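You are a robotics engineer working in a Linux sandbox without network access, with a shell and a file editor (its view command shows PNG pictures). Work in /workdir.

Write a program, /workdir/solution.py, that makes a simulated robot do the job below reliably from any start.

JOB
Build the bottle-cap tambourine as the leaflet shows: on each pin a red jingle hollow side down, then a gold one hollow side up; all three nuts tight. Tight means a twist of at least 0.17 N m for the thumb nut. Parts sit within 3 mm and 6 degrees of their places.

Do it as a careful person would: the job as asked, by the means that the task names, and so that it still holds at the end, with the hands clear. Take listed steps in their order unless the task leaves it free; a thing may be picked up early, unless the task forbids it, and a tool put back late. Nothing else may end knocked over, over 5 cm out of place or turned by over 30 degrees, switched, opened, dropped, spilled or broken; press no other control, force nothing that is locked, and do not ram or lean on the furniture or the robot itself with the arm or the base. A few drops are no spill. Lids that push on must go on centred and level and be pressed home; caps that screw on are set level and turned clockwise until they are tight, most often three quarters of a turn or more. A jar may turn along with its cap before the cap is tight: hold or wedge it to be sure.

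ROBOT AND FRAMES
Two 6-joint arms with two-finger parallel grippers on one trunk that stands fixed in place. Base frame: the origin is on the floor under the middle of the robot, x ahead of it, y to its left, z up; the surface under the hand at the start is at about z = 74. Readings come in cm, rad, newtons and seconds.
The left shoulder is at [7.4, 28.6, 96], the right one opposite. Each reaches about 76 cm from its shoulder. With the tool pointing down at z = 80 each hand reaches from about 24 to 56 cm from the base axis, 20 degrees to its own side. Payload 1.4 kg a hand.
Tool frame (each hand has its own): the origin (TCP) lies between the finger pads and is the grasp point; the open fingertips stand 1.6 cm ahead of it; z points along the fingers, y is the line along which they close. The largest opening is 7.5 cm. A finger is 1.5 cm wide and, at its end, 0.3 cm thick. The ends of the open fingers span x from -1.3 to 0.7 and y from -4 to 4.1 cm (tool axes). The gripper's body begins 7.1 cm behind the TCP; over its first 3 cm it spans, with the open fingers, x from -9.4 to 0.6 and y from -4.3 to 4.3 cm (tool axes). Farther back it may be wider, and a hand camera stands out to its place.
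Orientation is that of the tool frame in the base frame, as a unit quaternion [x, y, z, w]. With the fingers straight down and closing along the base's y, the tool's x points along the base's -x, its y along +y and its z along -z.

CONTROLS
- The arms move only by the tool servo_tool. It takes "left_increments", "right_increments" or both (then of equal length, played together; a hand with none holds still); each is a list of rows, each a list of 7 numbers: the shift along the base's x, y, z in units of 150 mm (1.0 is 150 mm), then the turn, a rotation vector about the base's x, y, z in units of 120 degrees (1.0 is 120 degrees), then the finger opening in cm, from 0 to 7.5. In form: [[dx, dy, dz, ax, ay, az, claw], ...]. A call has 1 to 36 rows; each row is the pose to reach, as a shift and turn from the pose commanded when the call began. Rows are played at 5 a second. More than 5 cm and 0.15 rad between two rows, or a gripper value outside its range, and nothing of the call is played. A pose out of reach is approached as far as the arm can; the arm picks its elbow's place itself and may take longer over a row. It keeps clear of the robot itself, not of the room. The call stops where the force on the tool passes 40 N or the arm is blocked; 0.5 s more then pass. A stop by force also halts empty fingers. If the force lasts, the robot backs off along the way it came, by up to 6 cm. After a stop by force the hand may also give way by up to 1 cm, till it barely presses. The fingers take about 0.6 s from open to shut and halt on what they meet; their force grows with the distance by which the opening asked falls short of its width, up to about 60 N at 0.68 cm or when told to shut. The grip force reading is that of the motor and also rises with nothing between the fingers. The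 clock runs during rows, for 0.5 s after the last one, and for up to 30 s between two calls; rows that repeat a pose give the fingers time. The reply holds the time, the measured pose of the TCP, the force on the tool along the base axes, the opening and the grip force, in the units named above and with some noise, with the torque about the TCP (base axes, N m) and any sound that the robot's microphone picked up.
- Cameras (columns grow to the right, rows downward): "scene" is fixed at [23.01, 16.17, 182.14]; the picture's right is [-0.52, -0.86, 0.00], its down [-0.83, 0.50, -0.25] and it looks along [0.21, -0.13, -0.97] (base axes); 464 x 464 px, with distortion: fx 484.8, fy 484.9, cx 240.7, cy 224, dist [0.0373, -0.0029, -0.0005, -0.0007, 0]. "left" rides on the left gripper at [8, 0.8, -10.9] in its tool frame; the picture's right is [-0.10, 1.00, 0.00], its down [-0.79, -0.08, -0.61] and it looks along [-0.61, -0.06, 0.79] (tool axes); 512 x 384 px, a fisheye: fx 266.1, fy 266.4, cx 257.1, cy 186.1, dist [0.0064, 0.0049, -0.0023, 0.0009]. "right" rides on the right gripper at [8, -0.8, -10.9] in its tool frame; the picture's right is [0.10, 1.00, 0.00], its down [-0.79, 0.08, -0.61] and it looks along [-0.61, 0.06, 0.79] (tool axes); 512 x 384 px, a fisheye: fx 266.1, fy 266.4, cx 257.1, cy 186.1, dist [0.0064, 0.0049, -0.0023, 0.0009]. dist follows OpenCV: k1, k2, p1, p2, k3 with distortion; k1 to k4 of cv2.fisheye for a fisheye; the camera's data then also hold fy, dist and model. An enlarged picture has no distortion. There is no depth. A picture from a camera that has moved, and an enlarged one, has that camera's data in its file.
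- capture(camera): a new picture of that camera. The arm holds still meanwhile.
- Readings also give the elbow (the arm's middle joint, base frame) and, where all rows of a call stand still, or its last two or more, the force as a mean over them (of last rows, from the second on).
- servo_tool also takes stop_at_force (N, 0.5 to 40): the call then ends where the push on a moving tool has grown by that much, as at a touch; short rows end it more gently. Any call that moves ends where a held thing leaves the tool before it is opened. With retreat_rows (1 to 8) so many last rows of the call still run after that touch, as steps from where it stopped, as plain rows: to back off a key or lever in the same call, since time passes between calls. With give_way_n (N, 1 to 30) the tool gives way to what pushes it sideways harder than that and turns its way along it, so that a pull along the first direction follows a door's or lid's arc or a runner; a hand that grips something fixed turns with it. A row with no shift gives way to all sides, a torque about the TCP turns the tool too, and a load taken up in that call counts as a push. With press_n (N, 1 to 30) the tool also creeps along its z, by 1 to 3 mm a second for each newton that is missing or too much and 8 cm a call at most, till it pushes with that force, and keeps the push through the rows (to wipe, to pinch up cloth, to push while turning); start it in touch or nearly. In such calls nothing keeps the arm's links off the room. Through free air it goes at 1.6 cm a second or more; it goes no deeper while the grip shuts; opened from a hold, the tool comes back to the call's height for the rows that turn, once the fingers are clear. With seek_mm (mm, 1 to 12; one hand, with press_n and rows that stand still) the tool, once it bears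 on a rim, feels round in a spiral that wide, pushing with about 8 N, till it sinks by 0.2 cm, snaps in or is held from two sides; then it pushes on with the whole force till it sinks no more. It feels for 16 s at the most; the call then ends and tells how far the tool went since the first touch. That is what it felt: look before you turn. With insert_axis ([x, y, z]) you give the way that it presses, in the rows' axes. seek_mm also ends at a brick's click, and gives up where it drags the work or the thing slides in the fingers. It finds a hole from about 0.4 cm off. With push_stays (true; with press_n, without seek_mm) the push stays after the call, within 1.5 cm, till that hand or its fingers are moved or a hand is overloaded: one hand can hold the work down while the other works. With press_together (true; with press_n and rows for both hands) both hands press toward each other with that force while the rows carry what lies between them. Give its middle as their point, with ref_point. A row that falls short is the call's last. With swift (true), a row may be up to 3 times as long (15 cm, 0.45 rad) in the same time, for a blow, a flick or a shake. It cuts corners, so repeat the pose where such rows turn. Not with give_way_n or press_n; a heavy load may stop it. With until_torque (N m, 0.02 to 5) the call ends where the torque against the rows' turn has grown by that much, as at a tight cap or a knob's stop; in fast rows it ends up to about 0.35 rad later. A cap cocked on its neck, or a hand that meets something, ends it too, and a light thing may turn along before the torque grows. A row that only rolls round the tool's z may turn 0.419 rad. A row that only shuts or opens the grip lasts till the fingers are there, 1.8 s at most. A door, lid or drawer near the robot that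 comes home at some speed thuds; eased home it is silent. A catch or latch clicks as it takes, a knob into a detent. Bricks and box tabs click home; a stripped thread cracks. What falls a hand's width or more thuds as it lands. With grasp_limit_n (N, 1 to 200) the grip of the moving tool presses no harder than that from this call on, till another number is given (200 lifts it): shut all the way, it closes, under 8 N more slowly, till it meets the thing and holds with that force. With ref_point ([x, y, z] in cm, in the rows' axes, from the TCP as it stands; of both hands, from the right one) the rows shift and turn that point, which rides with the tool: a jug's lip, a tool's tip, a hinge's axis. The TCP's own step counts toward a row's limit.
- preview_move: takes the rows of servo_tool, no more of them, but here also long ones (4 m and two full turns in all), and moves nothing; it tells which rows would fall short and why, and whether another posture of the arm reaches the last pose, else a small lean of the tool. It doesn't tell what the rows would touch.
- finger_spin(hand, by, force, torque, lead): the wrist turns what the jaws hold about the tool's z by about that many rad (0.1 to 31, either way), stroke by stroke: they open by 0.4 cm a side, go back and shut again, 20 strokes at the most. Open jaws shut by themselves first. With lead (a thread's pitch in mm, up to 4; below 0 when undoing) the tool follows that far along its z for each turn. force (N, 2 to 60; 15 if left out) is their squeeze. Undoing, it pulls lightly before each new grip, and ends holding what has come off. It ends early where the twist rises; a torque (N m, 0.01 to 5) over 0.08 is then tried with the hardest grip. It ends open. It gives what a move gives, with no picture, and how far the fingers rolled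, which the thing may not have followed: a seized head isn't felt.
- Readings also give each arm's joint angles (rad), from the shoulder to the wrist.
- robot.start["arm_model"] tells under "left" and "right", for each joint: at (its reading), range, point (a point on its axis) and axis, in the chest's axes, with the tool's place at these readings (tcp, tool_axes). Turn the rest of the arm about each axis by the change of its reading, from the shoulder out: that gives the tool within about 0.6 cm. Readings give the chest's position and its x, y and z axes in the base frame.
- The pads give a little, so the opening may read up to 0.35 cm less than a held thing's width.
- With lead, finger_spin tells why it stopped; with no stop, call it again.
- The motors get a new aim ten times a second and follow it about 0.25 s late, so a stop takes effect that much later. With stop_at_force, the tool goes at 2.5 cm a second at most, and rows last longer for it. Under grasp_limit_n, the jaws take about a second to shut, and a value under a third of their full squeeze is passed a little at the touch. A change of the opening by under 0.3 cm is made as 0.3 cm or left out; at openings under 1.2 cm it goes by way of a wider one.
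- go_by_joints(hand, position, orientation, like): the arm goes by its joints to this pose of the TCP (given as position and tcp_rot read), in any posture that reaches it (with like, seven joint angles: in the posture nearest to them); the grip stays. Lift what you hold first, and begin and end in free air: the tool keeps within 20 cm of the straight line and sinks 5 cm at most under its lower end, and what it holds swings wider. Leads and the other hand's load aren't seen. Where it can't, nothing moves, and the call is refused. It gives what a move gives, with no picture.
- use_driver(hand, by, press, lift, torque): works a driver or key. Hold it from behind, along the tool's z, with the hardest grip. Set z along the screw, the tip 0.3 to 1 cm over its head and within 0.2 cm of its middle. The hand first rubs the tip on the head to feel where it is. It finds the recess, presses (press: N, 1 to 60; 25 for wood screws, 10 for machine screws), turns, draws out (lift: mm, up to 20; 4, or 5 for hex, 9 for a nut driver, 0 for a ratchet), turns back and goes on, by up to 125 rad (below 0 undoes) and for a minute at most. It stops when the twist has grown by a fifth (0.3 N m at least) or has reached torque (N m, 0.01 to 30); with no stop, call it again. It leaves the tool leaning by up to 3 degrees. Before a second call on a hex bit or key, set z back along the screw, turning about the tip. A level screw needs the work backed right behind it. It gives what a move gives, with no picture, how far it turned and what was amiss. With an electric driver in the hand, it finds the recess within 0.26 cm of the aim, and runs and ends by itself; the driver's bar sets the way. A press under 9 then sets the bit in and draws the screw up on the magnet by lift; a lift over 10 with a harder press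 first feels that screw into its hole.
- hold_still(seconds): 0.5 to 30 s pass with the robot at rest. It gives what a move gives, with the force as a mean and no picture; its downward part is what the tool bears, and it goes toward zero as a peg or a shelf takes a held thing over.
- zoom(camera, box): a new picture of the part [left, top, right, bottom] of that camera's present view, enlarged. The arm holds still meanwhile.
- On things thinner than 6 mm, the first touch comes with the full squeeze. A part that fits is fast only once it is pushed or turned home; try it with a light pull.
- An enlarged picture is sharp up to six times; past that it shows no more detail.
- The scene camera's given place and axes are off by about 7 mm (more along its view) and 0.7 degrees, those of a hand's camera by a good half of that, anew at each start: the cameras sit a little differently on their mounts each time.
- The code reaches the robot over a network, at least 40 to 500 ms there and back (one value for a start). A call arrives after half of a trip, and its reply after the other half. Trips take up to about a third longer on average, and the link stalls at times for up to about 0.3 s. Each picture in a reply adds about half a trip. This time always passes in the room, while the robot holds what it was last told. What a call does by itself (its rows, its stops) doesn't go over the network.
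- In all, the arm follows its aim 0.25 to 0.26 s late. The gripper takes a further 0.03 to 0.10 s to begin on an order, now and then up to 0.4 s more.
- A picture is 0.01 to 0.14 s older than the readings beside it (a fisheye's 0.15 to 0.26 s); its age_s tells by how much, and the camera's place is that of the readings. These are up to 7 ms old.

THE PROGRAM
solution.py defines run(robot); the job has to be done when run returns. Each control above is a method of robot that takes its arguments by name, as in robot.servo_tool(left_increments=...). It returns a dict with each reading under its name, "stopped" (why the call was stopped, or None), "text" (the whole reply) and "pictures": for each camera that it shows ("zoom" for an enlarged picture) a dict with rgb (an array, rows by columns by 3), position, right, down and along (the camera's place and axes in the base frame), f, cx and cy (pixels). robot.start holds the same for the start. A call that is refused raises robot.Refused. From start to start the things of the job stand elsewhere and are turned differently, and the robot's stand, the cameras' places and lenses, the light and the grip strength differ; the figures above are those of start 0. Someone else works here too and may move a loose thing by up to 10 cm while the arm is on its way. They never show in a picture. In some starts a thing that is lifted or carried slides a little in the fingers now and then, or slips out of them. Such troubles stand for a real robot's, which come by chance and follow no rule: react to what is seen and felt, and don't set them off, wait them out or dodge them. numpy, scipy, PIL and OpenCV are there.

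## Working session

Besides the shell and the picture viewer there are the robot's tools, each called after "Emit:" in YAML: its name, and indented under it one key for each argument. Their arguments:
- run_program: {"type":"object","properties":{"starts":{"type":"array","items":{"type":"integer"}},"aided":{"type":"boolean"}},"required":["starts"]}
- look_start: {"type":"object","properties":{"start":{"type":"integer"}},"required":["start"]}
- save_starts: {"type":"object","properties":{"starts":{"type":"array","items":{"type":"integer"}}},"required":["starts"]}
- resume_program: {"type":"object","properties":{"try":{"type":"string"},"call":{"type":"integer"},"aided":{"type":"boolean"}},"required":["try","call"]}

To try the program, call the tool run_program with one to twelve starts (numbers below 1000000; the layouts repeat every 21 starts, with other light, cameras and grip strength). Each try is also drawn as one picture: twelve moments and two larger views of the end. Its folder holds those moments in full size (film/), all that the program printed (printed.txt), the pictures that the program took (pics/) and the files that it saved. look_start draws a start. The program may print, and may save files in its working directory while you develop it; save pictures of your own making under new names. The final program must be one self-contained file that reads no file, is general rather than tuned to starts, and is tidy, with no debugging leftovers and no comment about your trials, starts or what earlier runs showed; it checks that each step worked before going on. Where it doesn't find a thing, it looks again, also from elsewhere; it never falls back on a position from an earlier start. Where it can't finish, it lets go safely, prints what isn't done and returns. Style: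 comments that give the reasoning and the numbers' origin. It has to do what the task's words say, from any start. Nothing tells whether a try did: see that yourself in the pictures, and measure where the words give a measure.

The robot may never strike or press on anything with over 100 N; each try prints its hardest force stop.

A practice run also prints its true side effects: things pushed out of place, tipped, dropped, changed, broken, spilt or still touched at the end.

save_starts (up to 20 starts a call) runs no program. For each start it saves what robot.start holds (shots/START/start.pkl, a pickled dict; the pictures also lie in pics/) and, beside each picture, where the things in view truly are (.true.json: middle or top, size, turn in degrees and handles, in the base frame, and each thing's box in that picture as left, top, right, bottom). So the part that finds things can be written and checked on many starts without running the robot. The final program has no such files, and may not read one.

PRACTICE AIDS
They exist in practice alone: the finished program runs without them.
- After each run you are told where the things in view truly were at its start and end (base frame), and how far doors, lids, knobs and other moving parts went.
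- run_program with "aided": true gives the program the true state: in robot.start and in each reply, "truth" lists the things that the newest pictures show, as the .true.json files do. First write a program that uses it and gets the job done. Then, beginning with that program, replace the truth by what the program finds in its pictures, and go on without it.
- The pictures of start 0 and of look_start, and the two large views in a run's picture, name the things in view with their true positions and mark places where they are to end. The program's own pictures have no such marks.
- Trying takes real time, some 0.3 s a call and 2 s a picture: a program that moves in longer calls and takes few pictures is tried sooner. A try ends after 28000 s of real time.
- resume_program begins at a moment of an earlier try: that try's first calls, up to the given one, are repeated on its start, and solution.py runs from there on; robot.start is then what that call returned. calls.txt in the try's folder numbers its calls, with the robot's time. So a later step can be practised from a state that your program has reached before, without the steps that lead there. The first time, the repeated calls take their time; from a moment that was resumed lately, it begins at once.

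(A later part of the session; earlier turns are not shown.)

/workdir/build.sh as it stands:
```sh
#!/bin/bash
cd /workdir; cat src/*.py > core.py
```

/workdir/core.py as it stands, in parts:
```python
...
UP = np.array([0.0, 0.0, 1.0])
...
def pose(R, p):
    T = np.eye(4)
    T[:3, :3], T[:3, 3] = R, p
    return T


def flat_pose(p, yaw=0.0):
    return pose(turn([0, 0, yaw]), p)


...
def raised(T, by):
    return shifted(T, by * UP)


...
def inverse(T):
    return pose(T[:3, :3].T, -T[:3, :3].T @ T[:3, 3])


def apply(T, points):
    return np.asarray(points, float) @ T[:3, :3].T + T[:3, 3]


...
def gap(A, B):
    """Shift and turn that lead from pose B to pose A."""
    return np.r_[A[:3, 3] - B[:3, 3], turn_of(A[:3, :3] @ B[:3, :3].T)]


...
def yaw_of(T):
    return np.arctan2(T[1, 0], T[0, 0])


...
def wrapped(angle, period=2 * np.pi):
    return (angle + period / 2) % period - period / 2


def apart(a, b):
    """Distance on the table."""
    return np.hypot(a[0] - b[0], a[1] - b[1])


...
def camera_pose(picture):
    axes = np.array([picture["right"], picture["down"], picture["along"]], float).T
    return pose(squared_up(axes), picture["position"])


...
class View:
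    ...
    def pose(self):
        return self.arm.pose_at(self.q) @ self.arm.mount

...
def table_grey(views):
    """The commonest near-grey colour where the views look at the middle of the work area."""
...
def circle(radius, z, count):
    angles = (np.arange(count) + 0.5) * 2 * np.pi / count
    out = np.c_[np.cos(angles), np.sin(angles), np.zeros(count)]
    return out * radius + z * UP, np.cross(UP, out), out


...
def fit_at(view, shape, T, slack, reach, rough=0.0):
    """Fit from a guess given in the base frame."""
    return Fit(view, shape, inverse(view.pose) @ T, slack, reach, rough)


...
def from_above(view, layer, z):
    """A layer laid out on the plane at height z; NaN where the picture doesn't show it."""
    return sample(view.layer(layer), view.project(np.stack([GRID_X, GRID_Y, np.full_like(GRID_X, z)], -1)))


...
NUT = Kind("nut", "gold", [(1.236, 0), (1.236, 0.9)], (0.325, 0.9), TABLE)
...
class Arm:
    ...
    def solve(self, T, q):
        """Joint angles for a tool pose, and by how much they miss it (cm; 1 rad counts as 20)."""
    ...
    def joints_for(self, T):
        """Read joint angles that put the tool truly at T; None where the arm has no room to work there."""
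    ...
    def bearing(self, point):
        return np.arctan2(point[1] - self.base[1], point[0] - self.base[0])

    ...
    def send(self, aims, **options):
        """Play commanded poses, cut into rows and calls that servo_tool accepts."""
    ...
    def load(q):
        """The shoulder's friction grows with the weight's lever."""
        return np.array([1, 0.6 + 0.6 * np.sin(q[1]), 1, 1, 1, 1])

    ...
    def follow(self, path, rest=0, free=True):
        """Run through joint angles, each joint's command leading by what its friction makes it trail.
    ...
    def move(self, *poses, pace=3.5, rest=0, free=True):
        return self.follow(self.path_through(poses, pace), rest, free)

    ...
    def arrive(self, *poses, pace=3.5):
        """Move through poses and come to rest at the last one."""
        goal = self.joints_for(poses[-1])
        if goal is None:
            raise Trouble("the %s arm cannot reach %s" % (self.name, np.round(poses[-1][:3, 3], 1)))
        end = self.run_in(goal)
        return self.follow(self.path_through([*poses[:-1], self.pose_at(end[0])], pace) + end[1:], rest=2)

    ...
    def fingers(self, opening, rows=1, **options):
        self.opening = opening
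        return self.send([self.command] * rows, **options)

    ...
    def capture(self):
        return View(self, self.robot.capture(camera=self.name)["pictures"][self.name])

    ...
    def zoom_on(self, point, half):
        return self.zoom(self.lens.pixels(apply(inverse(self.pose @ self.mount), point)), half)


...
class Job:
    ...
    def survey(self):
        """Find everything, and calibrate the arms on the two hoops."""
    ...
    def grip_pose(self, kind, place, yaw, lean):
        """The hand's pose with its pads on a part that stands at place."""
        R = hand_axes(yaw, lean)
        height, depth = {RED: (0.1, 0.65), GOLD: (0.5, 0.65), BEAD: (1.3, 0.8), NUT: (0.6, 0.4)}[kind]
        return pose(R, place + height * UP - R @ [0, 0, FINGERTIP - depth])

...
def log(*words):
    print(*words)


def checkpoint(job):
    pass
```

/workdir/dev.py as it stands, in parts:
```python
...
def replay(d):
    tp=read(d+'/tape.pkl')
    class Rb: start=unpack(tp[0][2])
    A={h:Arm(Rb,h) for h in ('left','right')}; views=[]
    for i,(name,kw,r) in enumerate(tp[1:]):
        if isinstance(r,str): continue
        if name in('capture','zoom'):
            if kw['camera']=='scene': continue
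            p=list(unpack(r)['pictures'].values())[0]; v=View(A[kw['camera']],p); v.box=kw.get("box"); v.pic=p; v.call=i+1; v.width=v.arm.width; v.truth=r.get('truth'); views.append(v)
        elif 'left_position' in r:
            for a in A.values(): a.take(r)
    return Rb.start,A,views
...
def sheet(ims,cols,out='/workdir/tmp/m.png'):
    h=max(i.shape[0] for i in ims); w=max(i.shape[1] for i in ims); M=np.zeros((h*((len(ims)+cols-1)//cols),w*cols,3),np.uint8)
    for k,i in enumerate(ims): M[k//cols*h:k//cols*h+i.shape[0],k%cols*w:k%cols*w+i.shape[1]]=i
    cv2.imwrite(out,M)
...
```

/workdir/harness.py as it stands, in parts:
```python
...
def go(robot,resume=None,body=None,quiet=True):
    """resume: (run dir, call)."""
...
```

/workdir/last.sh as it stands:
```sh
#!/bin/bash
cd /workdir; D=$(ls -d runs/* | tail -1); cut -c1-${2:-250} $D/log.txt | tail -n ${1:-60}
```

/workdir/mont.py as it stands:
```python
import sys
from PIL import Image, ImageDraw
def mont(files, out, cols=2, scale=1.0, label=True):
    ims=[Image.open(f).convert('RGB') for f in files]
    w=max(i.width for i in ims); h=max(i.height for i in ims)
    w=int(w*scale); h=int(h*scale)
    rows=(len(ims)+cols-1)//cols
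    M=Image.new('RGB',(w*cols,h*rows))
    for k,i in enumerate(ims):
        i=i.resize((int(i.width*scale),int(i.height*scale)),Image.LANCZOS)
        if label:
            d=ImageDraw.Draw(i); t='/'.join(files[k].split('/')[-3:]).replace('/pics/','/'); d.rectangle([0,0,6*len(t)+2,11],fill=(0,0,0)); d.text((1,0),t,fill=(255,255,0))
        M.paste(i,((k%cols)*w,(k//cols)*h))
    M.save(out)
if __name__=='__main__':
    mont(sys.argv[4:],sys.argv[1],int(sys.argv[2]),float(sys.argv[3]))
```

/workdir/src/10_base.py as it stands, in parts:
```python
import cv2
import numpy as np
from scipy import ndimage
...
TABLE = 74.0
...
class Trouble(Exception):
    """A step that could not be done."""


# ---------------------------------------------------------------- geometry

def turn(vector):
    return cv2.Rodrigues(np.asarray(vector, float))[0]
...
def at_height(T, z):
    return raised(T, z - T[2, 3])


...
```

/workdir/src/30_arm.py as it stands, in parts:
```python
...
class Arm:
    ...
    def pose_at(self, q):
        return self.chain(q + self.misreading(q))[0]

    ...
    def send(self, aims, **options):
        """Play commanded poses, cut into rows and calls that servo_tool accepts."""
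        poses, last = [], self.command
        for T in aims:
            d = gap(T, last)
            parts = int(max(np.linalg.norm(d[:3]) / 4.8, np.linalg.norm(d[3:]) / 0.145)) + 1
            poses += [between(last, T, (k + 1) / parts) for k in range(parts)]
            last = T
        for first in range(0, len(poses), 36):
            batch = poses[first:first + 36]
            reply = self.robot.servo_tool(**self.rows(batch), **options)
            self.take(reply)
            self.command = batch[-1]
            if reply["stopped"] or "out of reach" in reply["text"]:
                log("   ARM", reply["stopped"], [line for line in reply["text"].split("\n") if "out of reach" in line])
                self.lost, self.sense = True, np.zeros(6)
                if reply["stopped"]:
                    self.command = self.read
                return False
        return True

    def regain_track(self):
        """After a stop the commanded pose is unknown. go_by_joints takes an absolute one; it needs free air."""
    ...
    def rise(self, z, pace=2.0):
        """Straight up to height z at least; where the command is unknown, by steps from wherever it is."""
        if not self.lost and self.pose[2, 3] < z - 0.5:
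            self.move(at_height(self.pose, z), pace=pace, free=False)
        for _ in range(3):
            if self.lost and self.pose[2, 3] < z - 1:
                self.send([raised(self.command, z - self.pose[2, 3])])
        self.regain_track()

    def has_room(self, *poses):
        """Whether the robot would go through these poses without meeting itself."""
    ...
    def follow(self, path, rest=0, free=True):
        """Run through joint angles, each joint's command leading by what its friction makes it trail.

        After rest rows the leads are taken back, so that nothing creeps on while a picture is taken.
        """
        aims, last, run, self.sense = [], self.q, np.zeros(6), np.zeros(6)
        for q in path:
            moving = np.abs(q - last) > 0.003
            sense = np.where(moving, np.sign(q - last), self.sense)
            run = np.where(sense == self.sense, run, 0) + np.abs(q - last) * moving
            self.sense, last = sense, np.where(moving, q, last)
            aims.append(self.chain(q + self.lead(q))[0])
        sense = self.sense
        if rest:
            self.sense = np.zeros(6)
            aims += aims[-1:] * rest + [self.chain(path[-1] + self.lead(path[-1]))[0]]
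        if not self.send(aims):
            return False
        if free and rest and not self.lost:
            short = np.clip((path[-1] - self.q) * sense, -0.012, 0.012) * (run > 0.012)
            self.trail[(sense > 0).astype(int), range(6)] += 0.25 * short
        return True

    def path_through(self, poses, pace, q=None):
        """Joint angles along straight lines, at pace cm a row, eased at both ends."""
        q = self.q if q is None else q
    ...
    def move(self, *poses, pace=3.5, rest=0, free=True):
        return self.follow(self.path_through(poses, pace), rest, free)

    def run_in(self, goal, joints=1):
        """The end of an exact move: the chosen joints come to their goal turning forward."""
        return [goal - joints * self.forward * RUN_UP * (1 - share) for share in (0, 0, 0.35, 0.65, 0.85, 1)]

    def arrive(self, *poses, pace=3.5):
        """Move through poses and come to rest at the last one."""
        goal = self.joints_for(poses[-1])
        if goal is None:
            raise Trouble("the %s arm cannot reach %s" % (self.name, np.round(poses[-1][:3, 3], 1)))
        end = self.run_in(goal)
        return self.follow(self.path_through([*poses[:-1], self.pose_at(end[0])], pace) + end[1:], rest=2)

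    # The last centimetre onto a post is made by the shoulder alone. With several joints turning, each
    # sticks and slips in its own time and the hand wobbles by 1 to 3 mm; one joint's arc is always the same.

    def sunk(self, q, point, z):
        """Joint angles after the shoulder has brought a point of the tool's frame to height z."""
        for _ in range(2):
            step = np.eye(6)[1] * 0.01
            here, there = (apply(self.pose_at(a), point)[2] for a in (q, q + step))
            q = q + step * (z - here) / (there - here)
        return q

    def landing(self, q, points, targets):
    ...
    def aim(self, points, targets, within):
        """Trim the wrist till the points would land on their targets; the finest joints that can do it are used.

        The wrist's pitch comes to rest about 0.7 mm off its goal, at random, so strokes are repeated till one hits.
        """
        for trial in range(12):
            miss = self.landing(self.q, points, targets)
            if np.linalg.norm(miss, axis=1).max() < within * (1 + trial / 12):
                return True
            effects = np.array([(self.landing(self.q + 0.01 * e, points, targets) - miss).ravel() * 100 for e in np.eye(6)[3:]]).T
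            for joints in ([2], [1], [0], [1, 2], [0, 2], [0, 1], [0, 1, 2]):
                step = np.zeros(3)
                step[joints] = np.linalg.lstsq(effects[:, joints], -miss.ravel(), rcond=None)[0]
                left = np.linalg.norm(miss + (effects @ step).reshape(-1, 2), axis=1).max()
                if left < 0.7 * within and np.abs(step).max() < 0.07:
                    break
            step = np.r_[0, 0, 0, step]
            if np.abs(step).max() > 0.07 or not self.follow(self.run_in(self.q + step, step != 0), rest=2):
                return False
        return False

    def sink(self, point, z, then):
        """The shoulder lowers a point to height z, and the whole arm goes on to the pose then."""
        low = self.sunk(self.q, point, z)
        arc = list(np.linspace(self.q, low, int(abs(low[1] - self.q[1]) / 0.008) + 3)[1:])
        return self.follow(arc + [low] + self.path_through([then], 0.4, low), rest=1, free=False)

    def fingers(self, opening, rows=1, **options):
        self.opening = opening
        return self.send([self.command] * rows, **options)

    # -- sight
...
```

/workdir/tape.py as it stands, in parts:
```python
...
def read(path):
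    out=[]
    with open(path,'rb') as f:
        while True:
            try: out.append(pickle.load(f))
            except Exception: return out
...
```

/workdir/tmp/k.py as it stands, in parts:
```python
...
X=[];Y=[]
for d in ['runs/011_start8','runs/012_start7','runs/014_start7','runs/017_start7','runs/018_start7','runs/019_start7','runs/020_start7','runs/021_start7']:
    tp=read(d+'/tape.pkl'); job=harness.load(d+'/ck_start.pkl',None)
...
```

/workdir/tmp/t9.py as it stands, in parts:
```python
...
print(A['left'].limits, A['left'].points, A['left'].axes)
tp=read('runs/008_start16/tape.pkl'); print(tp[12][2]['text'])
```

Emit:
resume_program:
  try: "019_start7"
  call: 333
  aided: true

```text
start 7: the program ran to its end; ended at 744 s after 66 calls; force stops 0; side effects: none; picture: runs/022_start7/film.png
truly, at the start (base frame, cm): pinned hoop middle [43.4, -4.0, 76.6], turned 0.0 degrees; teal hoop middle [36.8, 26.0, 75.9], turned -90.0 degrees; red jingle middle [39.0, -27.0, 76.5], turned -101.0 degrees; gold jingle middle [44.5, -28.1, 77.0], turned -101.0 degrees; red jingle middle [38.0, -32.1, 76.5], turned -78.0 degrees; gold jingle middle [43.5, -33.2, 77.0], turned -78.0 degrees; red jingle middle [37.0, -37.2, 76.5], turned -55.0 degrees; gold jingle middle [42.5, -38.3, 77.0], turned -55.0 degrees; red jingle middle [35.9, -42.3, 76.5], turned -32.0 degrees; gold jingle middle [41.4, -43.4, 77.0], turned -32.0 degrees; red jingle middle [34.9, -47.4, 76.5], turned -9.0 degrees; gold jingle middle [40.4, -48.5, 77.0], turned -9.0 degrees; spacer bead middle [27.3, 3.1, 75.1], turned 46.0 degrees; spacer bead middle [25.3, 11.1, 75.1], turned -53.0 degrees; spacer bead middle [21.1, 8.1, 75.1], turned -74.0 degrees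; thumb nut middle [28.3, -15.2, 74.4], turned -66.0 degrees
truly, at the end (base frame, cm): pinned hoop middle [38.1, -13.4, 76.6], turned -113.0 degrees; teal hoop middle [38.0, -13.4, 77.5], turned 157.0 degrees; red jingle middle [38.4, -27.8, 76.5], turned -99.0 degrees; gold jingle middle [43.8, -28.7, 77.0], turned -99.0 degrees; red jingle middle [37.5, -32.9, 76.5], turned -76.0 degrees; gold jingle middle [42.9, -33.8, 77.0], turned -76.0 degrees; red jingle middle [36.7, -38.1, 76.5], turned -53.0 degrees; gold jingle middle [42.1, -39.0, 77.0], turned -53.0 degrees; red jingle middle [35.8, -43.2, 76.5], turned -30.0 degrees; gold jingle middle [41.3, -44.1, 77.0], turned -30.0 degrees; red jingle middle [35.0, -48.3, 76.5], turned -7.0 degrees; gold jingle middle [40.4, -49.2, 77.0], turned -7.0 degrees; spacer bead middle [30.4, -16.6, 76.0], turned -56.0 degrees; spacer bead middle [45.7, -16.7, 76.0], turned -157.0 degrees; spacer bead middle [34.9, -5.8, 76.0], turned -125.0 degrees; thumb nut middle [35.0, -5.8, 78.4], turned 52.0 degrees
```

```bash
cd /workdir && ./last.sh 90 200 | grep -v -e "   hoop" -e checkpoint
```

```text
[336] TRUTH hoop [42.9, -4.4, 76.6] -3.0 nut [36.7, -9.9, 78.4] -108.0
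[336] j6 axis in tool [ -4.4   -0.01 -13.09]
[337] free back -0.08
[339] LIMIT 0.1 -0.04
[340]    ARM stopped in row 29 (right hand): the torque grew by the amount asked; the commanded pose is now the measured one []
[340]    False [-1.1, 0.8, 0.0] [-0.4, 0.4, 0.0] roll -0.59 -0.15 2.21 32.8 8.7 s []
[345] TRUTH hoop [42.7, -4.3, 76.6] -5.0 nut [36.3, -9.7, 78.4] 164.0
[346] free back -0.1
[348] LIMIT 0.15 -0.06
[349]    ARM stopped in row 7 (right hand): the torque grew by the amount asked; the commanded pose is now the measured one []
[349]    False [-0.4, 0.5, 0.2] [-0.2, 0.0, -0.3] roll 0.76 -0.16 2.24 32.1 3.2 s []
[354] TRUTH hoop [43.1, -5.1, 76.6] -17.0 nut [35.8, -9.0, 78.4] 164.0
[355] free back -0.03
[357] LIMIT 0.2 -0.01
[358]    ARM stopped in row 8 (right hand): the torque grew by the amount asked; the commanded pose is now the measured one []
[358]    False [0.4, 2.0, -0.9] [0.3, 0.2, 0.8] roll 0.68 -0.15 2.24 31.5 2.8 s []
[363] TRUTH hoop [42.8, -4.9, 76.6] -21.0 nut [35.2, -8.3, 78.4] 164.0
[364] free back -0.09
[366] LIMIT 0.25 -0.04
[367]    ARM stopped in row 10 (right hand): the torque grew by the amount asked; the commanded pose is now the measured one []
[367]    False [-0.3, 1.0, -0.6] [0.6, -1.0, -1.2] roll 0.59 -0.07 2.24 30.2 3.3 s []
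[372] TRUTH hoop [42.4, -4.9, 76.6] -26.0 nut [34.6, -7.6, 78.4] 164.0
[373] free back -0.09
[375] LIMIT 0.3 -0.02
[376]    True [5.6, 4.1, 0.4] [-0.1, -0.1, -1.1] roll -0.93 0.41 2.24 30.8 12.1 s []
[381] TRUTH hoop [38.6, -14.6, 76.6] -111.0 nut [35.3, -7.0, 78.4] 164.0
[382] free back -0.07
[384] LIMIT 0.4 -0.05
[385]    True [5.0, 3.7, -1.0] [-0.4, -0.1, 0.4] roll -0.95 0.1 0.0 40.5 7.5 s []
[390] TRUTH hoop [38.1, -13.4, 76.6] -113.0 nut [35.0, -5.8, 78.4] 165.0
[391] free back -0.08
[393] LIMIT 0.5 -0.05
[394]    True [5.3, 3.8, -2.3] [-0.3, 0.8, -0.1] roll -0.95 0.04 0.0 32.4 7.5 s []
[399] TRUTH hoop [38.1, -13.4, 76.6] -113.0 nut [35.0, -5.8, 78.4] 165.0
```

```bash
cd /workdir && ls shots | tr '\n' ' '; cat > tmp/lay.py <<'EOF'
from dev import *
import json
ims=[]
for s in range(21):
    fs=glob.glob('shots/%d/**/*scene*.true.json'%s,recursive=True)
    if not fs: print(s,'none'); continue
    T=json.load(open(fs[0])); T=T if isinstance(T,list) else T.get('things',T)
    st=pickle.load(open('shots/%d/start.pkl'%s,'rb')); p=st['pictures']['scene']
    C=camera_pose(p); X,Y=np.meshgrid(np.arange(95,5,-.5),np.arange(65,-65,-.5),indexing='ij')
    P=apply(inverse(C),np.stack([X,Y,np.full_like(X,74)],-1)); uv=P[...,:2]/P[...,2:]*p['f']+[p['cx'],p['cy']]
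    im=cv2.remap(p['rgb'],uv[...,0].astype('f'),uv[...,1].astype('f'),1)[...,::-1].copy()
    f=lambda x,y:(int((65-y)*2),int((95-x)*2))
    for sd in (1,-1): cv2.circle(im,f(6,30*sd),98,(0,255,0),1)
    for t in T:
        if 'nut' in t['name']: cv2.circle(im,f(*t['centre'][:2]),5,(0,255,255),1)
        if 'bead' in t['name']: cv2.circle(im,f(*t['centre'][:2]),5,(255,0,0),1)
    h=[t for t in T if 'pinned' in t['name']]
    cv2.putText(im,str(s),(3,14),0,.5,(0,0,255),2); ims.append(im)
    if h: c=h[0]['centre']; print(s,c[:2],'dR %.0f dL %.0f'%(apart(c,(6,-30)),apart(c,(6,30))),end=' | ')
sheet(ims,5)
EOF
./py tmp/lay.py
```

```text
0 1 10 11 12 13 14 15 16 17 18 19 2 3 4 5 6 7 8 9 0 [52.3, 3.3] dR 57 dL 53 | 1 [49.0, -9.2] dR 48 dL 58 | 2 [47.2, 4.2] dR 54 dL 49 | 3 [55.8, 6.4] dR 62 dL 55 | 4 [48.1, 12.4] dR 60 dL 46 | 5 [52.7, 5.6] dR 59 dL 53 | 6 [53.2, 0.0] dR 56 dL 56 | 7 [43.4, -4.0] dR 46 dL 51 | 8 [42.0, 7.8] dR 52 dL 42 | 9 [50.5, 5.1] dR 57 dL 51 | 10 [48.2, 12.6] dR 60 dL 46 | 11 [52.9, -0.2] dR 56 dL 56 | 12 [54.0, 1.6] dR 57 dL 56 | 13 [48.6, 0.6] dR 52 dL 52 | 14 [60.2, 6.4] dR 65 dL 59 | 15 [55.6, -3.4] dR 56 dL 60 | 16 [52.6, -11.0] dR 50 dL 62 | 17 [44.7, 5.5] dR 53 dL 46 | 18 [55.1, 1.0] dR 58 dL 57 | 19 [51.5, 3.1] dR 56 dL 53 | 20 none
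```

View /workdir/tmp/m.png

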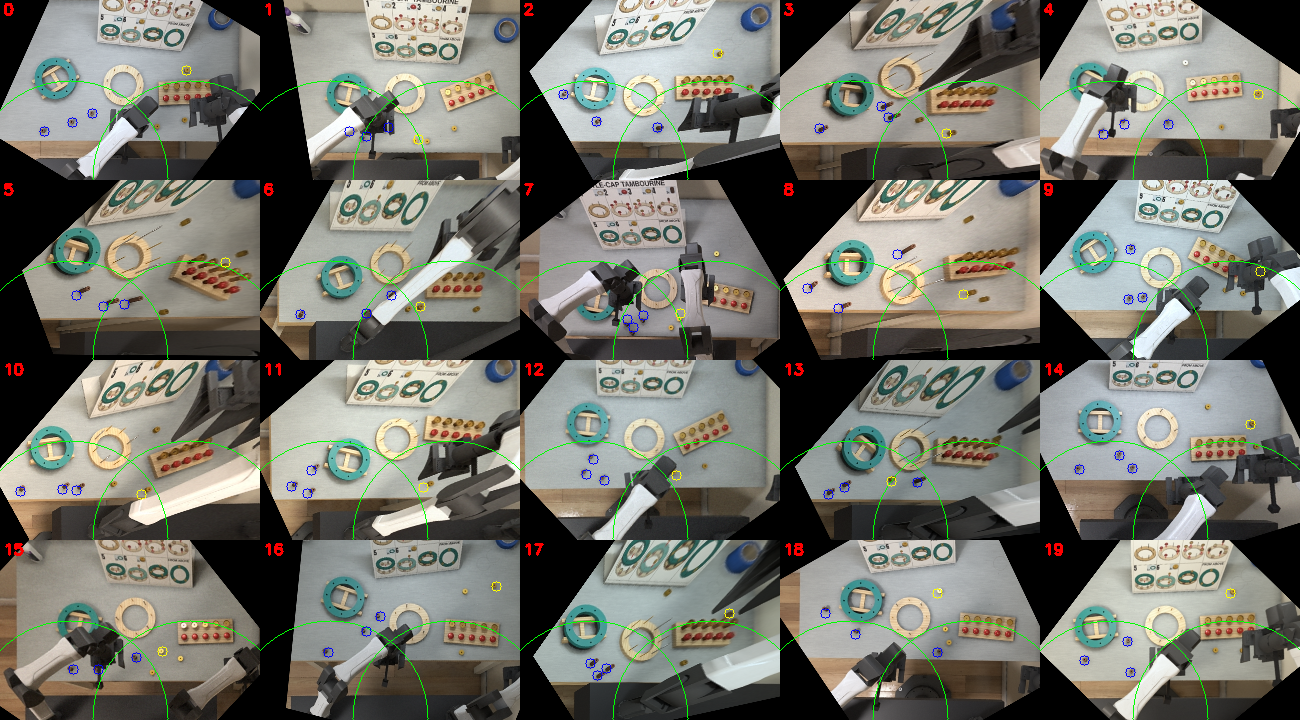

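```bash
cd /workdir && cat > solution.py <<'EOF'
import sys; sys.path.insert(0,'/workdir')
import harness, core
from core import *
def body(job):
    arm,entry,held=job.last; log=core.log; L=job.left
    def truth():
        tr=job.robot.capture(camera='right').get('truth',[])
        h=[t for t in tr if 'pinned' in t['name']][0]; n=[t for t in tr if 'nut' in t['name'] and t['centre'][2]>76][0]
        log('TRUTH hoop',h['centre'],h['yaw'],'nut',n['centre'],n['foot_top_z'],n['yaw']-h['yaw'],[t['foot_top_z'] for t in tr if 'teal' in t['name']]); return np.array(n['centre'])
    def look():
        c=truth(); P=flat_pose([c[0],c[1],78.0])
        v=arm.zoom_on(apply(P,.45*UP),46); f=fit_at(v,NUT.edges,P,[.8,.8,.05,.01,.01,1e-3],0.9,NUT.rough); log('fit',f.pose[:3,3],f.share)
        return f.pose[:3,3]
    b=arm.bearing(arm.pose[:3,3]); c=look()
    ok=L.send([L.command]*15,press_n=14,push_stays=True,insert_axis=[0,0,-1]); log('left',ok,L.reply['left_force'],L.pose[:3,3],[l for l in L.reply['text'].split('\n') if not l.startswith(('left_','right_','chest','t:','right j','left j'))])
    c=look()
    for n in range(4):
        G=lambda roll,dz=0: raised(job.grip_pose(NUT,c,b+roll,0),dz)
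        now=wrapped(yaw_of(arm.pose)+np.pi-b)
        arm.move(*[G(r,0.3) for r in np.linspace(now,1.0,8)],pace=4); arm.arrive(G(1.0),pace=1)
        arm.fingers(0,grasp_limit_n=200)
        for a in np.arange(1.0,-0.7,-0.2):
            arm.follow([arm.joints_for(G(r)) for r in np.linspace(a,a-0.2,4)[1:]],free=False)
            r=arm.reply; lag=arm.solve(arm.command,arm.q)[0]-arm.q
            log('  ',gap(arm.pose,G(a-0.2))[:3],'%.1f'%np.degrees(gap(arm.pose,G(a-0.2))[5]),r['right_torque'][2],r['right_force'],r['right_width'],r['right_grip_force'],'lag6 %.1f'%(lag[5]*1e3), r['left_force'],[l for l in r['text'].split('\n') if not l.startswith(('left_','right_','chest','t:','right j','left j'))])
            if np.linalg.norm(gap(arm.pose,G(a-0.2))[:2])>0.9: break
        arm.fingers(3.9); arm.move(raised(arm.pose,0.3),pace=0.5,rest=1); c=look()
        core.checkpoint(job)
def run(robot):
    harness.go(robot,resume=('020_start7',406),body=body)
EOF
```

```text
(no output)
```

Emit:
resume_program:
  try: "020_start7"
  call: 406
  aided: true

```text
start 7: the program ran to its end; ended at 818 s after 69 calls; force stops 0; side effects: tamb upper is still touched; tamb nut is still touched; picture: runs/023_start7/film.png
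truly, at the start (base frame, cm): pinned hoop middle [43.4, -4.0, 76.6], turned 0.0 degrees; teal hoop middle [36.8, 26.0, 75.9], turned -90.0 degrees; red jingle middle [39.0, -27.0, 76.5], turned -101.0 degrees; gold jingle middle [44.5, -28.1, 77.0], turned -101.0 degrees; red jingle middle [38.0, -32.1, 76.5], turned -78.0 degrees; gold jingle middle [43.5, -33.2, 77.0], turned -78.0 degrees; red jingle middle [37.0, -37.2, 76.5], turned -55.0 degrees; gold jingle middle [42.5, -38.3, 77.0], turned -55.0 degrees; red jingle middle [35.9, -42.3, 76.5], turned -32.0 degrees; gold jingle middle [41.4, -43.4, 77.0], turned -32.0 degrees; red jingle middle [34.9, -47.4, 76.5], turned -9.0 degrees; gold jingle middle [40.4, -48.5, 77.0], turned -9.0 degrees; spacer bead middle [27.3, 3.1, 75.1], turned 46.0 degrees; spacer bead middle [25.3, 11.1, 75.1], turned -53.0 degrees; spacer bead middle [21.1, 8.1, 75.1], turned -74.0 degrees; thumb nut middle [28.3, -15.2, 74.4], turned -66.0 degrees
truly, at the end (base frame, cm): pinned hoop middle [44.0, -6.2, 76.6], turned 7.0 degrees; teal hoop middle [44.0, -6.3, 77.5], turned -83.0 degrees; red jingle middle [39.0, -27.0, 76.5], turned -101.0 degrees; gold jingle middle [44.5, -28.1, 77.0], turned -101.0 degrees; red jingle middle [38.0, -32.1, 76.5], turned -78.0 degrees; gold jingle middle [43.5, -33.2, 77.0], turned -78.0 degrees; red jingle middle [37.0, -37.2, 76.5], turned -55.0 degrees; gold jingle middle [42.5, -38.3, 77.0], turned -55.0 degrees; red jingle middle [35.9, -42.3, 76.5], turned -32.0 degrees; gold jingle middle [41.4, -43.4, 77.0], turned -32.0 degrees; red jingle middle [34.9, -47.4, 76.5], turned -9.0 degrees; gold jingle middle [40.4, -48.5, 77.0], turned -9.0 degrees; spacer bead middle [50.6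, -11.3, 76.0], turned 63.0 degrees; spacer bead middle [43.0, 2.0, 76.0], turned -37.0 degrees; spacer bead middle [39.0, -12.7, 75.9], turned -5.0 degrees; thumb nut middle [38.9, -12.7, 78.4], turned 44.0 degrees
```

```bash
cd /workdir && ./last.sh 90 200 | grep -v -e "   hoop" -e checkpoint
```

```text
[407] TRUTH hoop [42.5, -4.3, 76.6] -7.0 nut [36.0, -9.4, 78.4] [77.9, 78.8] 37.0 [[77.0, 78.1]]
[408] fit [36.6  -9.24 78.  ] 0.018867924528301886
[409] left True [-6.5, 4.5, 14.6] [45.14  2.05 78.43] []
[410] TRUTH hoop [42.5, -4.3, 76.6] -7.0 nut [36.0, -9.4, 78.4] [77.9, 78.8] 37.0 [[77.0, 78.0]]
[411] fit [36.34 -8.83 78.  ] 0.018867924528301886
[415]    [-0.01 -0.13 -0.15] 1.2 0.1 [-7.0, -4.6, 1.7] 0.0 37.8 lag6 33.3 [-5.6, 3.4, 15.4] []
[416]    [-0.02 -0.1  -0.25] 1.3 0.05 [-7.5, -4.7, 0.5] 0.0 37.7 lag6 34.0 [-6.6, 4.1, 15.8] []
[417]    [-0.1  -0.02 -0.05] 1.0 0.05 [-7.9, -5.2, 0.6] 0.0 37.9 lag6 27.4 [-6.8, 4.0, 16.3] []
[418]    [-0.12 -0.05 -0.08] 1.2 0.07 [-7.5, -5.4, 0.8] 0.0 37.6 lag6 30.7 [-7.4, 3.7, 16.3] []
[419]    [ 0.01 -0.01  0.07] 1.0 0.05 [-4.5, -3.1, -2.2] 0.0 37.5 lag6 28.1 [-6.8, 4.1, 15.4] []
[420]    [0.06 0.01 0.06] 1.1 0.04 [1.0, 2.3, 1.0] 0.0 37.6 lag6 30.3 [-6.4, 3.6, 16.0] []
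[421]    [-0.13 -0.11 -0.3 ] 1.2 0.07 [6.1, 4.1, -1.9] 0.0 37.1 lag6 30.5 [-7.1, 4.2, 16.1] []
[422]    [-0.04 -0.14 -0.29] 1.1 0.05 [7.0, 5.3, -1.8] 0.0 37.7 lag6 32.9 [-6.4, 4.7, 16.2] []
[423]    [-0.15 -0.16 -0.26] 1.2 0.05 [5.8, 4.5, -2.1] 0.0 37.3 lag6 32.1 [-6.0, 3.7, 16.0] []
[426] TRUTH hoop [42.6, -4.4, 76.6] -6.0 nut [36.1, -9.7, 78.4] [77.9, 78.8] 37.0 [[77.0, 78.0]]
[427] fit [36.46 -9.76 78.  ] 0.02830188679245283
[431]    [-0.09 -0.09 -0.26] 0.4 0.08 [-6.9, -3.8, 0.7] 0.0 43.5 lag6 20.4 [-6.6, 4.4, 16.5] []
[432]    [-0.04 -0.18 -0.33] 1.1 0.09 [-7.0, -4.6, 0.4] 0.0 43.3 lag6 33.2 [-6.1, 4.1, 16.5] []
[433]    [-0.02 -0.07 -0.12] 1.1 0.05 [-7.2, -5.3, 1.0] 0.0 43.1 lag6 32.4 [-7.0, 2.6, 15.7] []
[434]    [ 0.02 -0.1  -0.1 ] 1.1 0.09 [-7.8, -4.7, 1.2] 0.0 42.8 lag6 31.9 [-5.4, 3.1, 16.3] []
[435]    [ 0.15 -0.14 -0.15] 1.0 0.06 [-1.7, -0.9, -0.7] 0.0 43.2 lag6 32.4 [-6.5, 4.0, 16.5] []
[436]    [ 0.11 -0.16 -0.1 ] 1.1 0.09 [8.1, 5.1, -1.6] 0.0 43.3 lag6 33.3 [-5.5, 4.6, 16.4] []
[437]    [ 0.14 -0.12 -0.19] 1.0 0.08 [7.5, 4.9, -1.7] 0.0 43.0 lag6 34.0 [-5.7, 4.6, 16.3] []
[438]    [ 0.14 -0.04 -0.23] 1.0 0.08 [6.1, 5.2, -2.2] 0.0 43.3 lag6 31.5 [-5.1, 3.2, 15.6] []
[439]    [ 0.15 -0.08 -0.25] 0.9 0.04 [7.0, 4.3, -1.7] 0.0 43.0 lag6 30.2 [-5.8, 3.6, 15.6] []
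[442] TRUTH hoop [42.8, -4.7, 76.6] -4.0 nut [36.5, -10.1, 78.4] [77.9, 78.8] 37.0 [[77.0, 78.0]]
[443] fit [36.18 -9.38 78.  ] 0.03773584905660377
[447]    [ 0.01 -0.18 -0.31] 1.2 0.09 [-6.9, -4.0, 0.3] 0.0 42.6 lag6 33.2 [-5.9, 4.2, 15.7] []
[448]    [-0.11 -0.1  -0.32] 1.0 0.08 [-7.1, -4.6, 0.7] 0.0 43.1 lag6 30.1 [-5.3, 4.1, 15.9] []
[449]    [ 0.06 -0.25 -0.17] 1.3 0.06 [-7.4, -4.7, 1.3] 0.0 42.7 lag6 36.2 [-5.5, 5.0, 16.2] []
[450]    [ 0.04 -0.19 -0.03] 1.1 0.06 [-8.3, -4.3, 1.5] 0.0 42.7 lag6 35.1 [-6.7, 4.3, 16.2] []
[451]    [ 0.02 -0.07  0.02] 1.2 0.08 [-5.2, -2.5, -1.3] 0.0 42.8 lag6 32.4 [-6.1, 3.0, 16.1] []
[452]    [ 0.04 -0.08 -0.01] 1.2 0.06 [0.6, 1.4, 0.5] 0.0 42.9 lag6 32.9 [-5.1, 3.4, 15.3] []
[453]    [ 0.06 -0.05 -0.05] 1.1 0.06 [5.5, 5.0, -1.5] 0.0 42.6 lag6 32.0 [-5.5, 5.2, 16.4] []
[454]    [-0.12 -0.09 -0.25] 1.3 0.1 [7.2, 5.0, -2.4] 0.0 42.8 lag6 33.0 [-5.3, 2.8, 16.2] []
[455]    [-0.18 -0.11 -0.31] 1.3 0.08 [7.3, 5.8, -1.5] 0.0 42.6 lag6 33.5 [-4.6, 3.7, 15.0] []
[458] TRUTH hoop [43.3, -5.4, 76.6] 2.0 nut [37.6, -11.5, 78.4] [77.9, 78.8] 36.0 [[77.0, 78.0]]
[459] fit [ 37.25 -10.92  78.  ] 0.0660377358490566
[463]    [-0.04 -0.17 -0.15] 0.6 0.07 [-6.7, -3.6, 0.9] 0.0 42.9 lag6 22.7 [-6.9, 2.3, 17.0] []
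[464]    [-0.09 -0.16 -0.23] 1.2 0.07 [-7.9, -4.9, 0.7] 0.0 43.3 lag6 34.7 [-5.5, 2.0, 14.9] []
[465]    [-0.04 -0.17 -0.21] 0.9 0.04 [-8.0, -4.7, 1.1] 0.0 43.2 lag6 30.7 [-5.9, 2.3, 16.6] []
[466]    [0.14 0.08 0.02] 1.1 0.11 [-7.5, -4.3, 1.0] 0.0 43.2 lag6 30.3 [-5.5, 3.0, 16.6] []
[467]    [-0.07 -0.17 -0.2 ] 0.4 0.05 [-7.3, -3.2, 0.9] 0.0 43.6 lag6 22.3 [-5.6, 2.6, 16.0] []
[468]    [-0.12 -0.19 -0.29] 1.0 0.03 [5.6, 4.6, -2.4] 0.0 43.0 lag6 31.7 [-5.2, 2.9, 17.2] []
[469]    [-0.16 -0.21 -0.33] 1.0 0.05 [7.5, 4.4, -1.5] 0.0 43.1 lag6 30.8 [-4.6, 2.8, 16.4] []
[470]    [-0.17 -0.22 -0.34] 0.6 0.06 [6.9, 5.3, -2.5] 0.0 43.1 lag6 25.7 [-6.3, 2.5, 16.7] []
[471]    [-0.18 -0.15 -0.31] 1.1 0.04 [6.7, 4.8, -3.0] 0.0 43.2 lag6 31.1 [-4.4, 2.0, 16.7] []
[474] TRUTH hoop [44.0, -6.2, 76.6] 7.0 nut [38.9, -12.7, 78.4] [77.9, 78.8] 37.0 [[77.0, 78.0]]
[475] fit [ 38.39 -12.2   78.  ] 0.05660377358490566
```

```bash
cd /workdir && ls runs/020_start7/pics | tail -7; ls runs/023_start7/pics | head -6; ./py mont.py tmp/m.png 4 0.6 $(ls runs/020_start7/pics/*.png | tail -6) $(ls runs/023_start7/pics/*.png | sed -n 1,2p)
```

```text
445_right.png
459_zoom.json
459_zoom.png
460_zoom.json
460_zoom.png
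461_right.json
461_right.png
463_right.json
463_right.png
464_right.json
464_right.png
465_zoom.json
465_zoom.png
```

View /workdir/tmp/m.png

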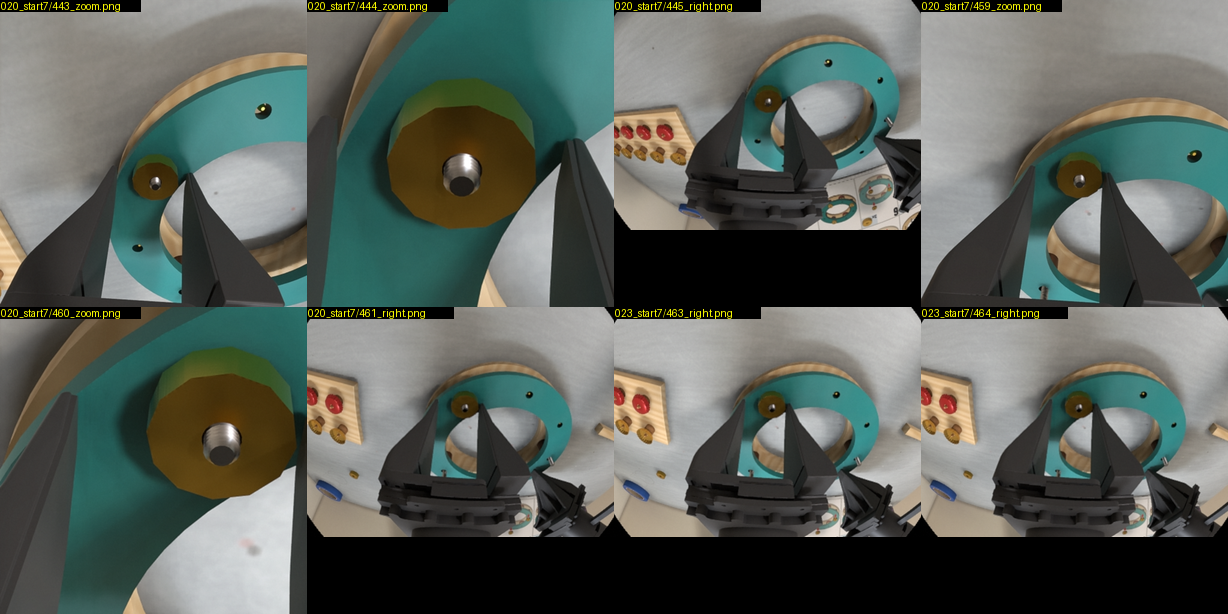

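```bash
cd /workdir && cp -r src tmp/src_old && ./py - <<'EOF'
import re
p='src/30_arm.py'; s=open(p).read()
s=s.replace('''        """Play commanded poses, cut into rows and calls that servo_tool accepts."""''','''        """Play commanded poses, cut into rows and calls that servo_tool accepts. Any stop is trouble."""''')
s=s.replace('''                log("   ARM", reply["stopped"], [line for line in reply["text"].split("\\n") if "out of reach" in line])
                self.lost, self.sense = True, np.zeros(6)
                if reply["stopped"]:
                    self.command = self.read
                return False
        return True
''','''                log("   ARM", reply["stopped"], [line for line in reply["text"].split("\\n") if "out of reach" in line])
                self.lost, self.sense = True, np.zeros(6)
                if reply["stopped"]:
                    self.command = self.read
                raise Stopped(reply["stopped"] or "the %s arm fell short" % self.name)
''')
s=s.replace('''        if not self.lost and self.pose[2, 3] < z - 0.5:
            self.move(at_height(self.pose, z), pace=pace, free=False)
        for _ in range(3):
            if self.lost and self.pose[2, 3] < z - 1:
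                self.send([raised(self.command, z - self.pose[2, 3])])
        self.regain_track()
''','''        if not self.lost and self.pose[2, 3] < z - 0.5:
            self.move(at_height(self.pose, z), pace=pace, free=False)
        for _ in range(3):
            if self.lost and self.pose[2, 3] < z - 1:
                with suppress(Stopped):
                    self.send([raised(self.command, z - self.pose[2, 3])])
        self.regain_track()
''')
s=s.replace('''        if not self.send(aims):
            return False
        if free and rest and not self.lost:
            short = np.clip((path[-1] - self.q) * sense, -0.012, 0.012) * (run > 0.012)
            self.trail[(sense > 0).astype(int), range(6)] += 0.25 * short
        return True
''','''        self.send(aims)
        if free and rest and not self.lost:
            short = np.clip((path[-1] - self.q) * sense, -0.012, 0.012) * (run > 0.012)
            self.trail[(sense > 0).astype(int), range(6)] += 0.25 * short

    def relax(self):
        """Bring the command back to where the arm is, so that it doesn't spring when the fingers open."""
        self.follow([self.q], free=False)
''')
s=s.replace("        return self.follow(self.path_through(poses, pace), rest, free)","        self.follow(self.path_through(poses, pace), rest, free)")
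s=s.replace('''        return self.follow(self.path_through([*poses[:-1], self.pose_at(end[0])], pace) + end[1:], rest=2)
''','''        self.follow(self.path_through([*poses[:-1], self.pose_at(end[0])], pace) + end[1:], rest=2)

    def way_to(self, T, z):
        """Poses that lead to T over height z. The joints' halfway pose makes the wrist roll the way it can."""
        above = at_height(T, max(z, T[2, 3]))
        goal = self.joints_for(above)
        if goal is None:
            raise Trouble("the %s arm cannot reach %s" % (self.name, np.round(T[:3, 3], 1)))
        start, middle = self.pose, self.pose_at((self.q + goal) / 2)
        if apart(start[:3, 3], T[:3, 3]) < 3 and abs(self.q[5] - goal[5]) < 0.3:
            return [at_height(T, max(start[2, 3], T[2, 3])), T]
        return [at_height(P, max(z, P[2, 3])) for P in (start, middle)] + [above, T]
''')
s=s.replace('''            if np.abs(step).max() > 0.07 or not self.follow(self.run_in(self.q + step, step != 0), rest=2):
                return False
''','''            if np.abs(step).max() > 0.07:
                return False
            self.follow(self.run_in(self.q + step, step != 0), rest=2)
''')
s=s.replace("        return self.follow(arc + [low]","        self.follow(arc + [low]")
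s=s.replace("        return self.send([self.command] * rows, **options)","        self.send([self.command] * rows, **options)")
s=s.replace('''    def fingers(self, opening, rows=1, **options):
        self.opening = opening
        self.send([self.command] * rows, **options)
''','''    def fingers(self, opening, **options):
        self.opening = opening
        self.send([self.command], **options)

    def grip(self, force, width):
        """Shut the fingers on a thing that wide; the pads give by up to 0.35 cm."""
        self.fingers(0, grasp_limit_n=force)
        log("   width", self.width, self.reply[self.name + "_grip_force"])
        if not width - 0.45 < self.width < width + 0.3:
            raise Trouble("the %s fingers shut at %.1f cm instead of %.1f" % (self.name, self.width, width))
''')
open(p,'w').write(s)
p='src/10_base.py'; s=open(p).read()
s=s.replace("import cv2\n","from contextlib import suppress\nfrom functools import cached_property\n\nimport cv2\n",1)
s=s.replace('''    """A step that could not be done."""
''','''    """A step that could not be done."""


class Stopped(Trouble):
    """A move that ended early."""
''')
open(p,'w').write(s)
EOF
cat > tmp/tm.py <<'EOF'
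from dev import *
ims=[]
for d in ['005_start17','006_start13','008_start14','008_start16','010_start28','011_start8','012_start7']:
    st,A,views=replay('runs/'+d)
    V=[v for v in views if v.fisheye is not None][:8]
    for a in A.values(): a.grey=table_grey([v for v in V if v.arm is a])
    S=np.array([from_above(v,'table',TABLE) for v in V])
    n=(np.nan_to_num(S)>0.5).sum(0)
    im=np.zeros(n.shape+(3,),np.uint8); im[n==1]=(0,0,255); im[n==2]=(0,200,200); im[n>2]=(200,200,200)
    im=im[::-1,::-1].copy(); cv2.putText(im,d,(3,14),0,.5,(0,255,0),1); ims.append(im)
sheet(ims,4)
EOF
./build.sh; ./py tmp/tm.py
```

```text
Traceback (most recent call last):
  File "/workdir/tmp/tm.py", line 4, in <module>
    st,A,views=replay('runs/'+d)
               ~~~~~~^^^^^^^^^^^
  File "/workdir/dev.py", line 8, in replay
    tp=read(d+'/tape.pkl')
  File "/workdir/tape.py", line 15, in read
    with open(path,'rb') as f:
         ~~~~^^^^^^^^^^^
FileNotFoundError: [Errno 2] No such file or directory: 'runs/005_start17/tape.pkl'
```

View /workdir/tmp/m.png

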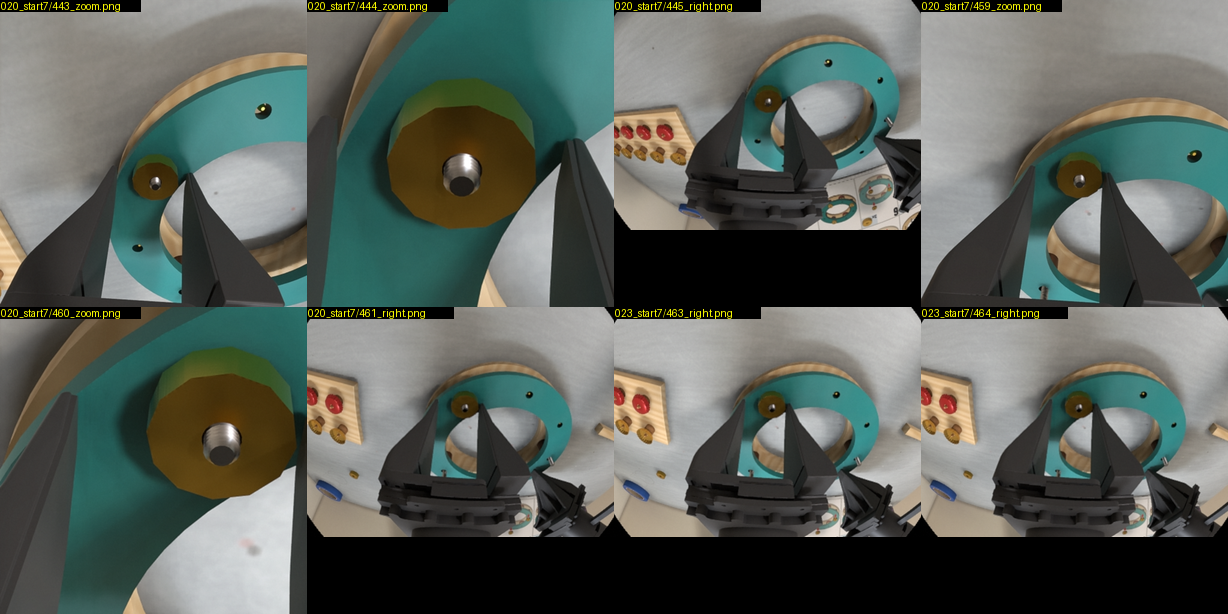

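```bash
cd /workdir && ls runs/*/tape.pkl | tr '\n' ' '; sed -i "s/for d in \[.*\]:/for d in ['008_start14','008_start16','010_start28','011_start8','012_start7']:/" tmp/tm.py; ./py tmp/tm.py
```

```text
runs/006_start13/tape.pkl runs/006_start8/tape.pkl runs/007_start7/tape.pkl runs/008_start14/tape.pkl runs/008_start16/tape.pkl runs/009_start7/tape.pkl runs/010_start28/tape.pkl runs/010_start7/tape.pkl runs/011_start7/tape.pkl runs/011_start8/tape.pkl runs/012_start7/tape.pkl runs/013_start7/tape.pkl runs/014_start7/tape.pkl runs/015_start7/tape.pkl runs/016_start7/tape.pkl runs/017_start7/tape.pkl runs/018_start7/tape.pkl runs/019_start7/tape.pkl runs/020_start7/tape.pkl runs/021_start7/tape.pkl runs/022_start7/tape.pkl runs/023_start7/tape.pkl Traceback (most recent call last):
  File "/workdir/tmp/tm.py", line 6, in <module>
    for a in A.values(): a.grey=table_grey([v for v in V if v.arm is a])
                                ~~~~~~~~~~^^^^^^^^^^^^^^^^^^^^^^^^^^^^^^
  File "/workdir/core.py", line 203, in table_grey
    rgb = np.vstack([sample(v.rgb.astype(np.float32), v.project(points)).reshape(-1, 3) for v in views])
    return _nx.concatenate(arrs, 0, dtype=dtype, casting=casting)
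           ~~~~~~~~~~~~~~~^^^^^^^^^^^^^^^^^^^^^^^^^^^^^^^^^^^^^^^
ValueError: need at least one array to concatenate
```

View /workdir/tmp/m.png

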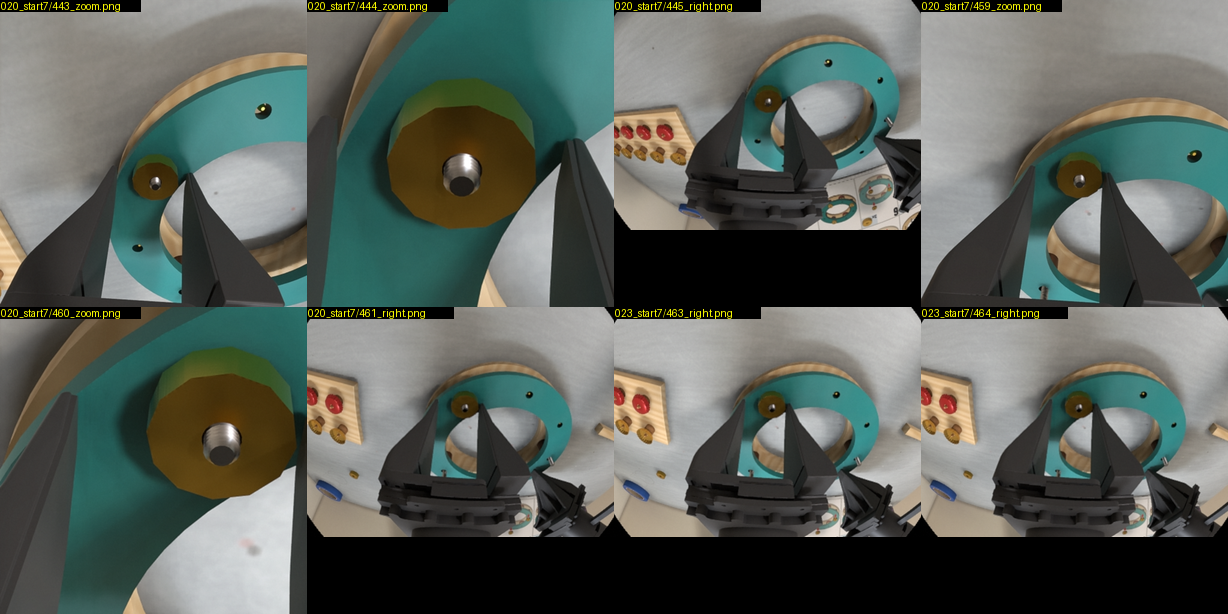

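```bash
cd /workdir && cat > solution.py <<'EOF'
import sys; sys.path.insert(0,'/workdir')
import harness, core
def body(job):
    job.survey(); core.log('hoop',job.hoop[:3,3],core.np.degrees(core.yaw_of(job.hoop))+45,'teal',job.teal); core.checkpoint(job)
def run(robot):
    harness.go(robot,body=body)
EOF
```

```text
(no output)
```

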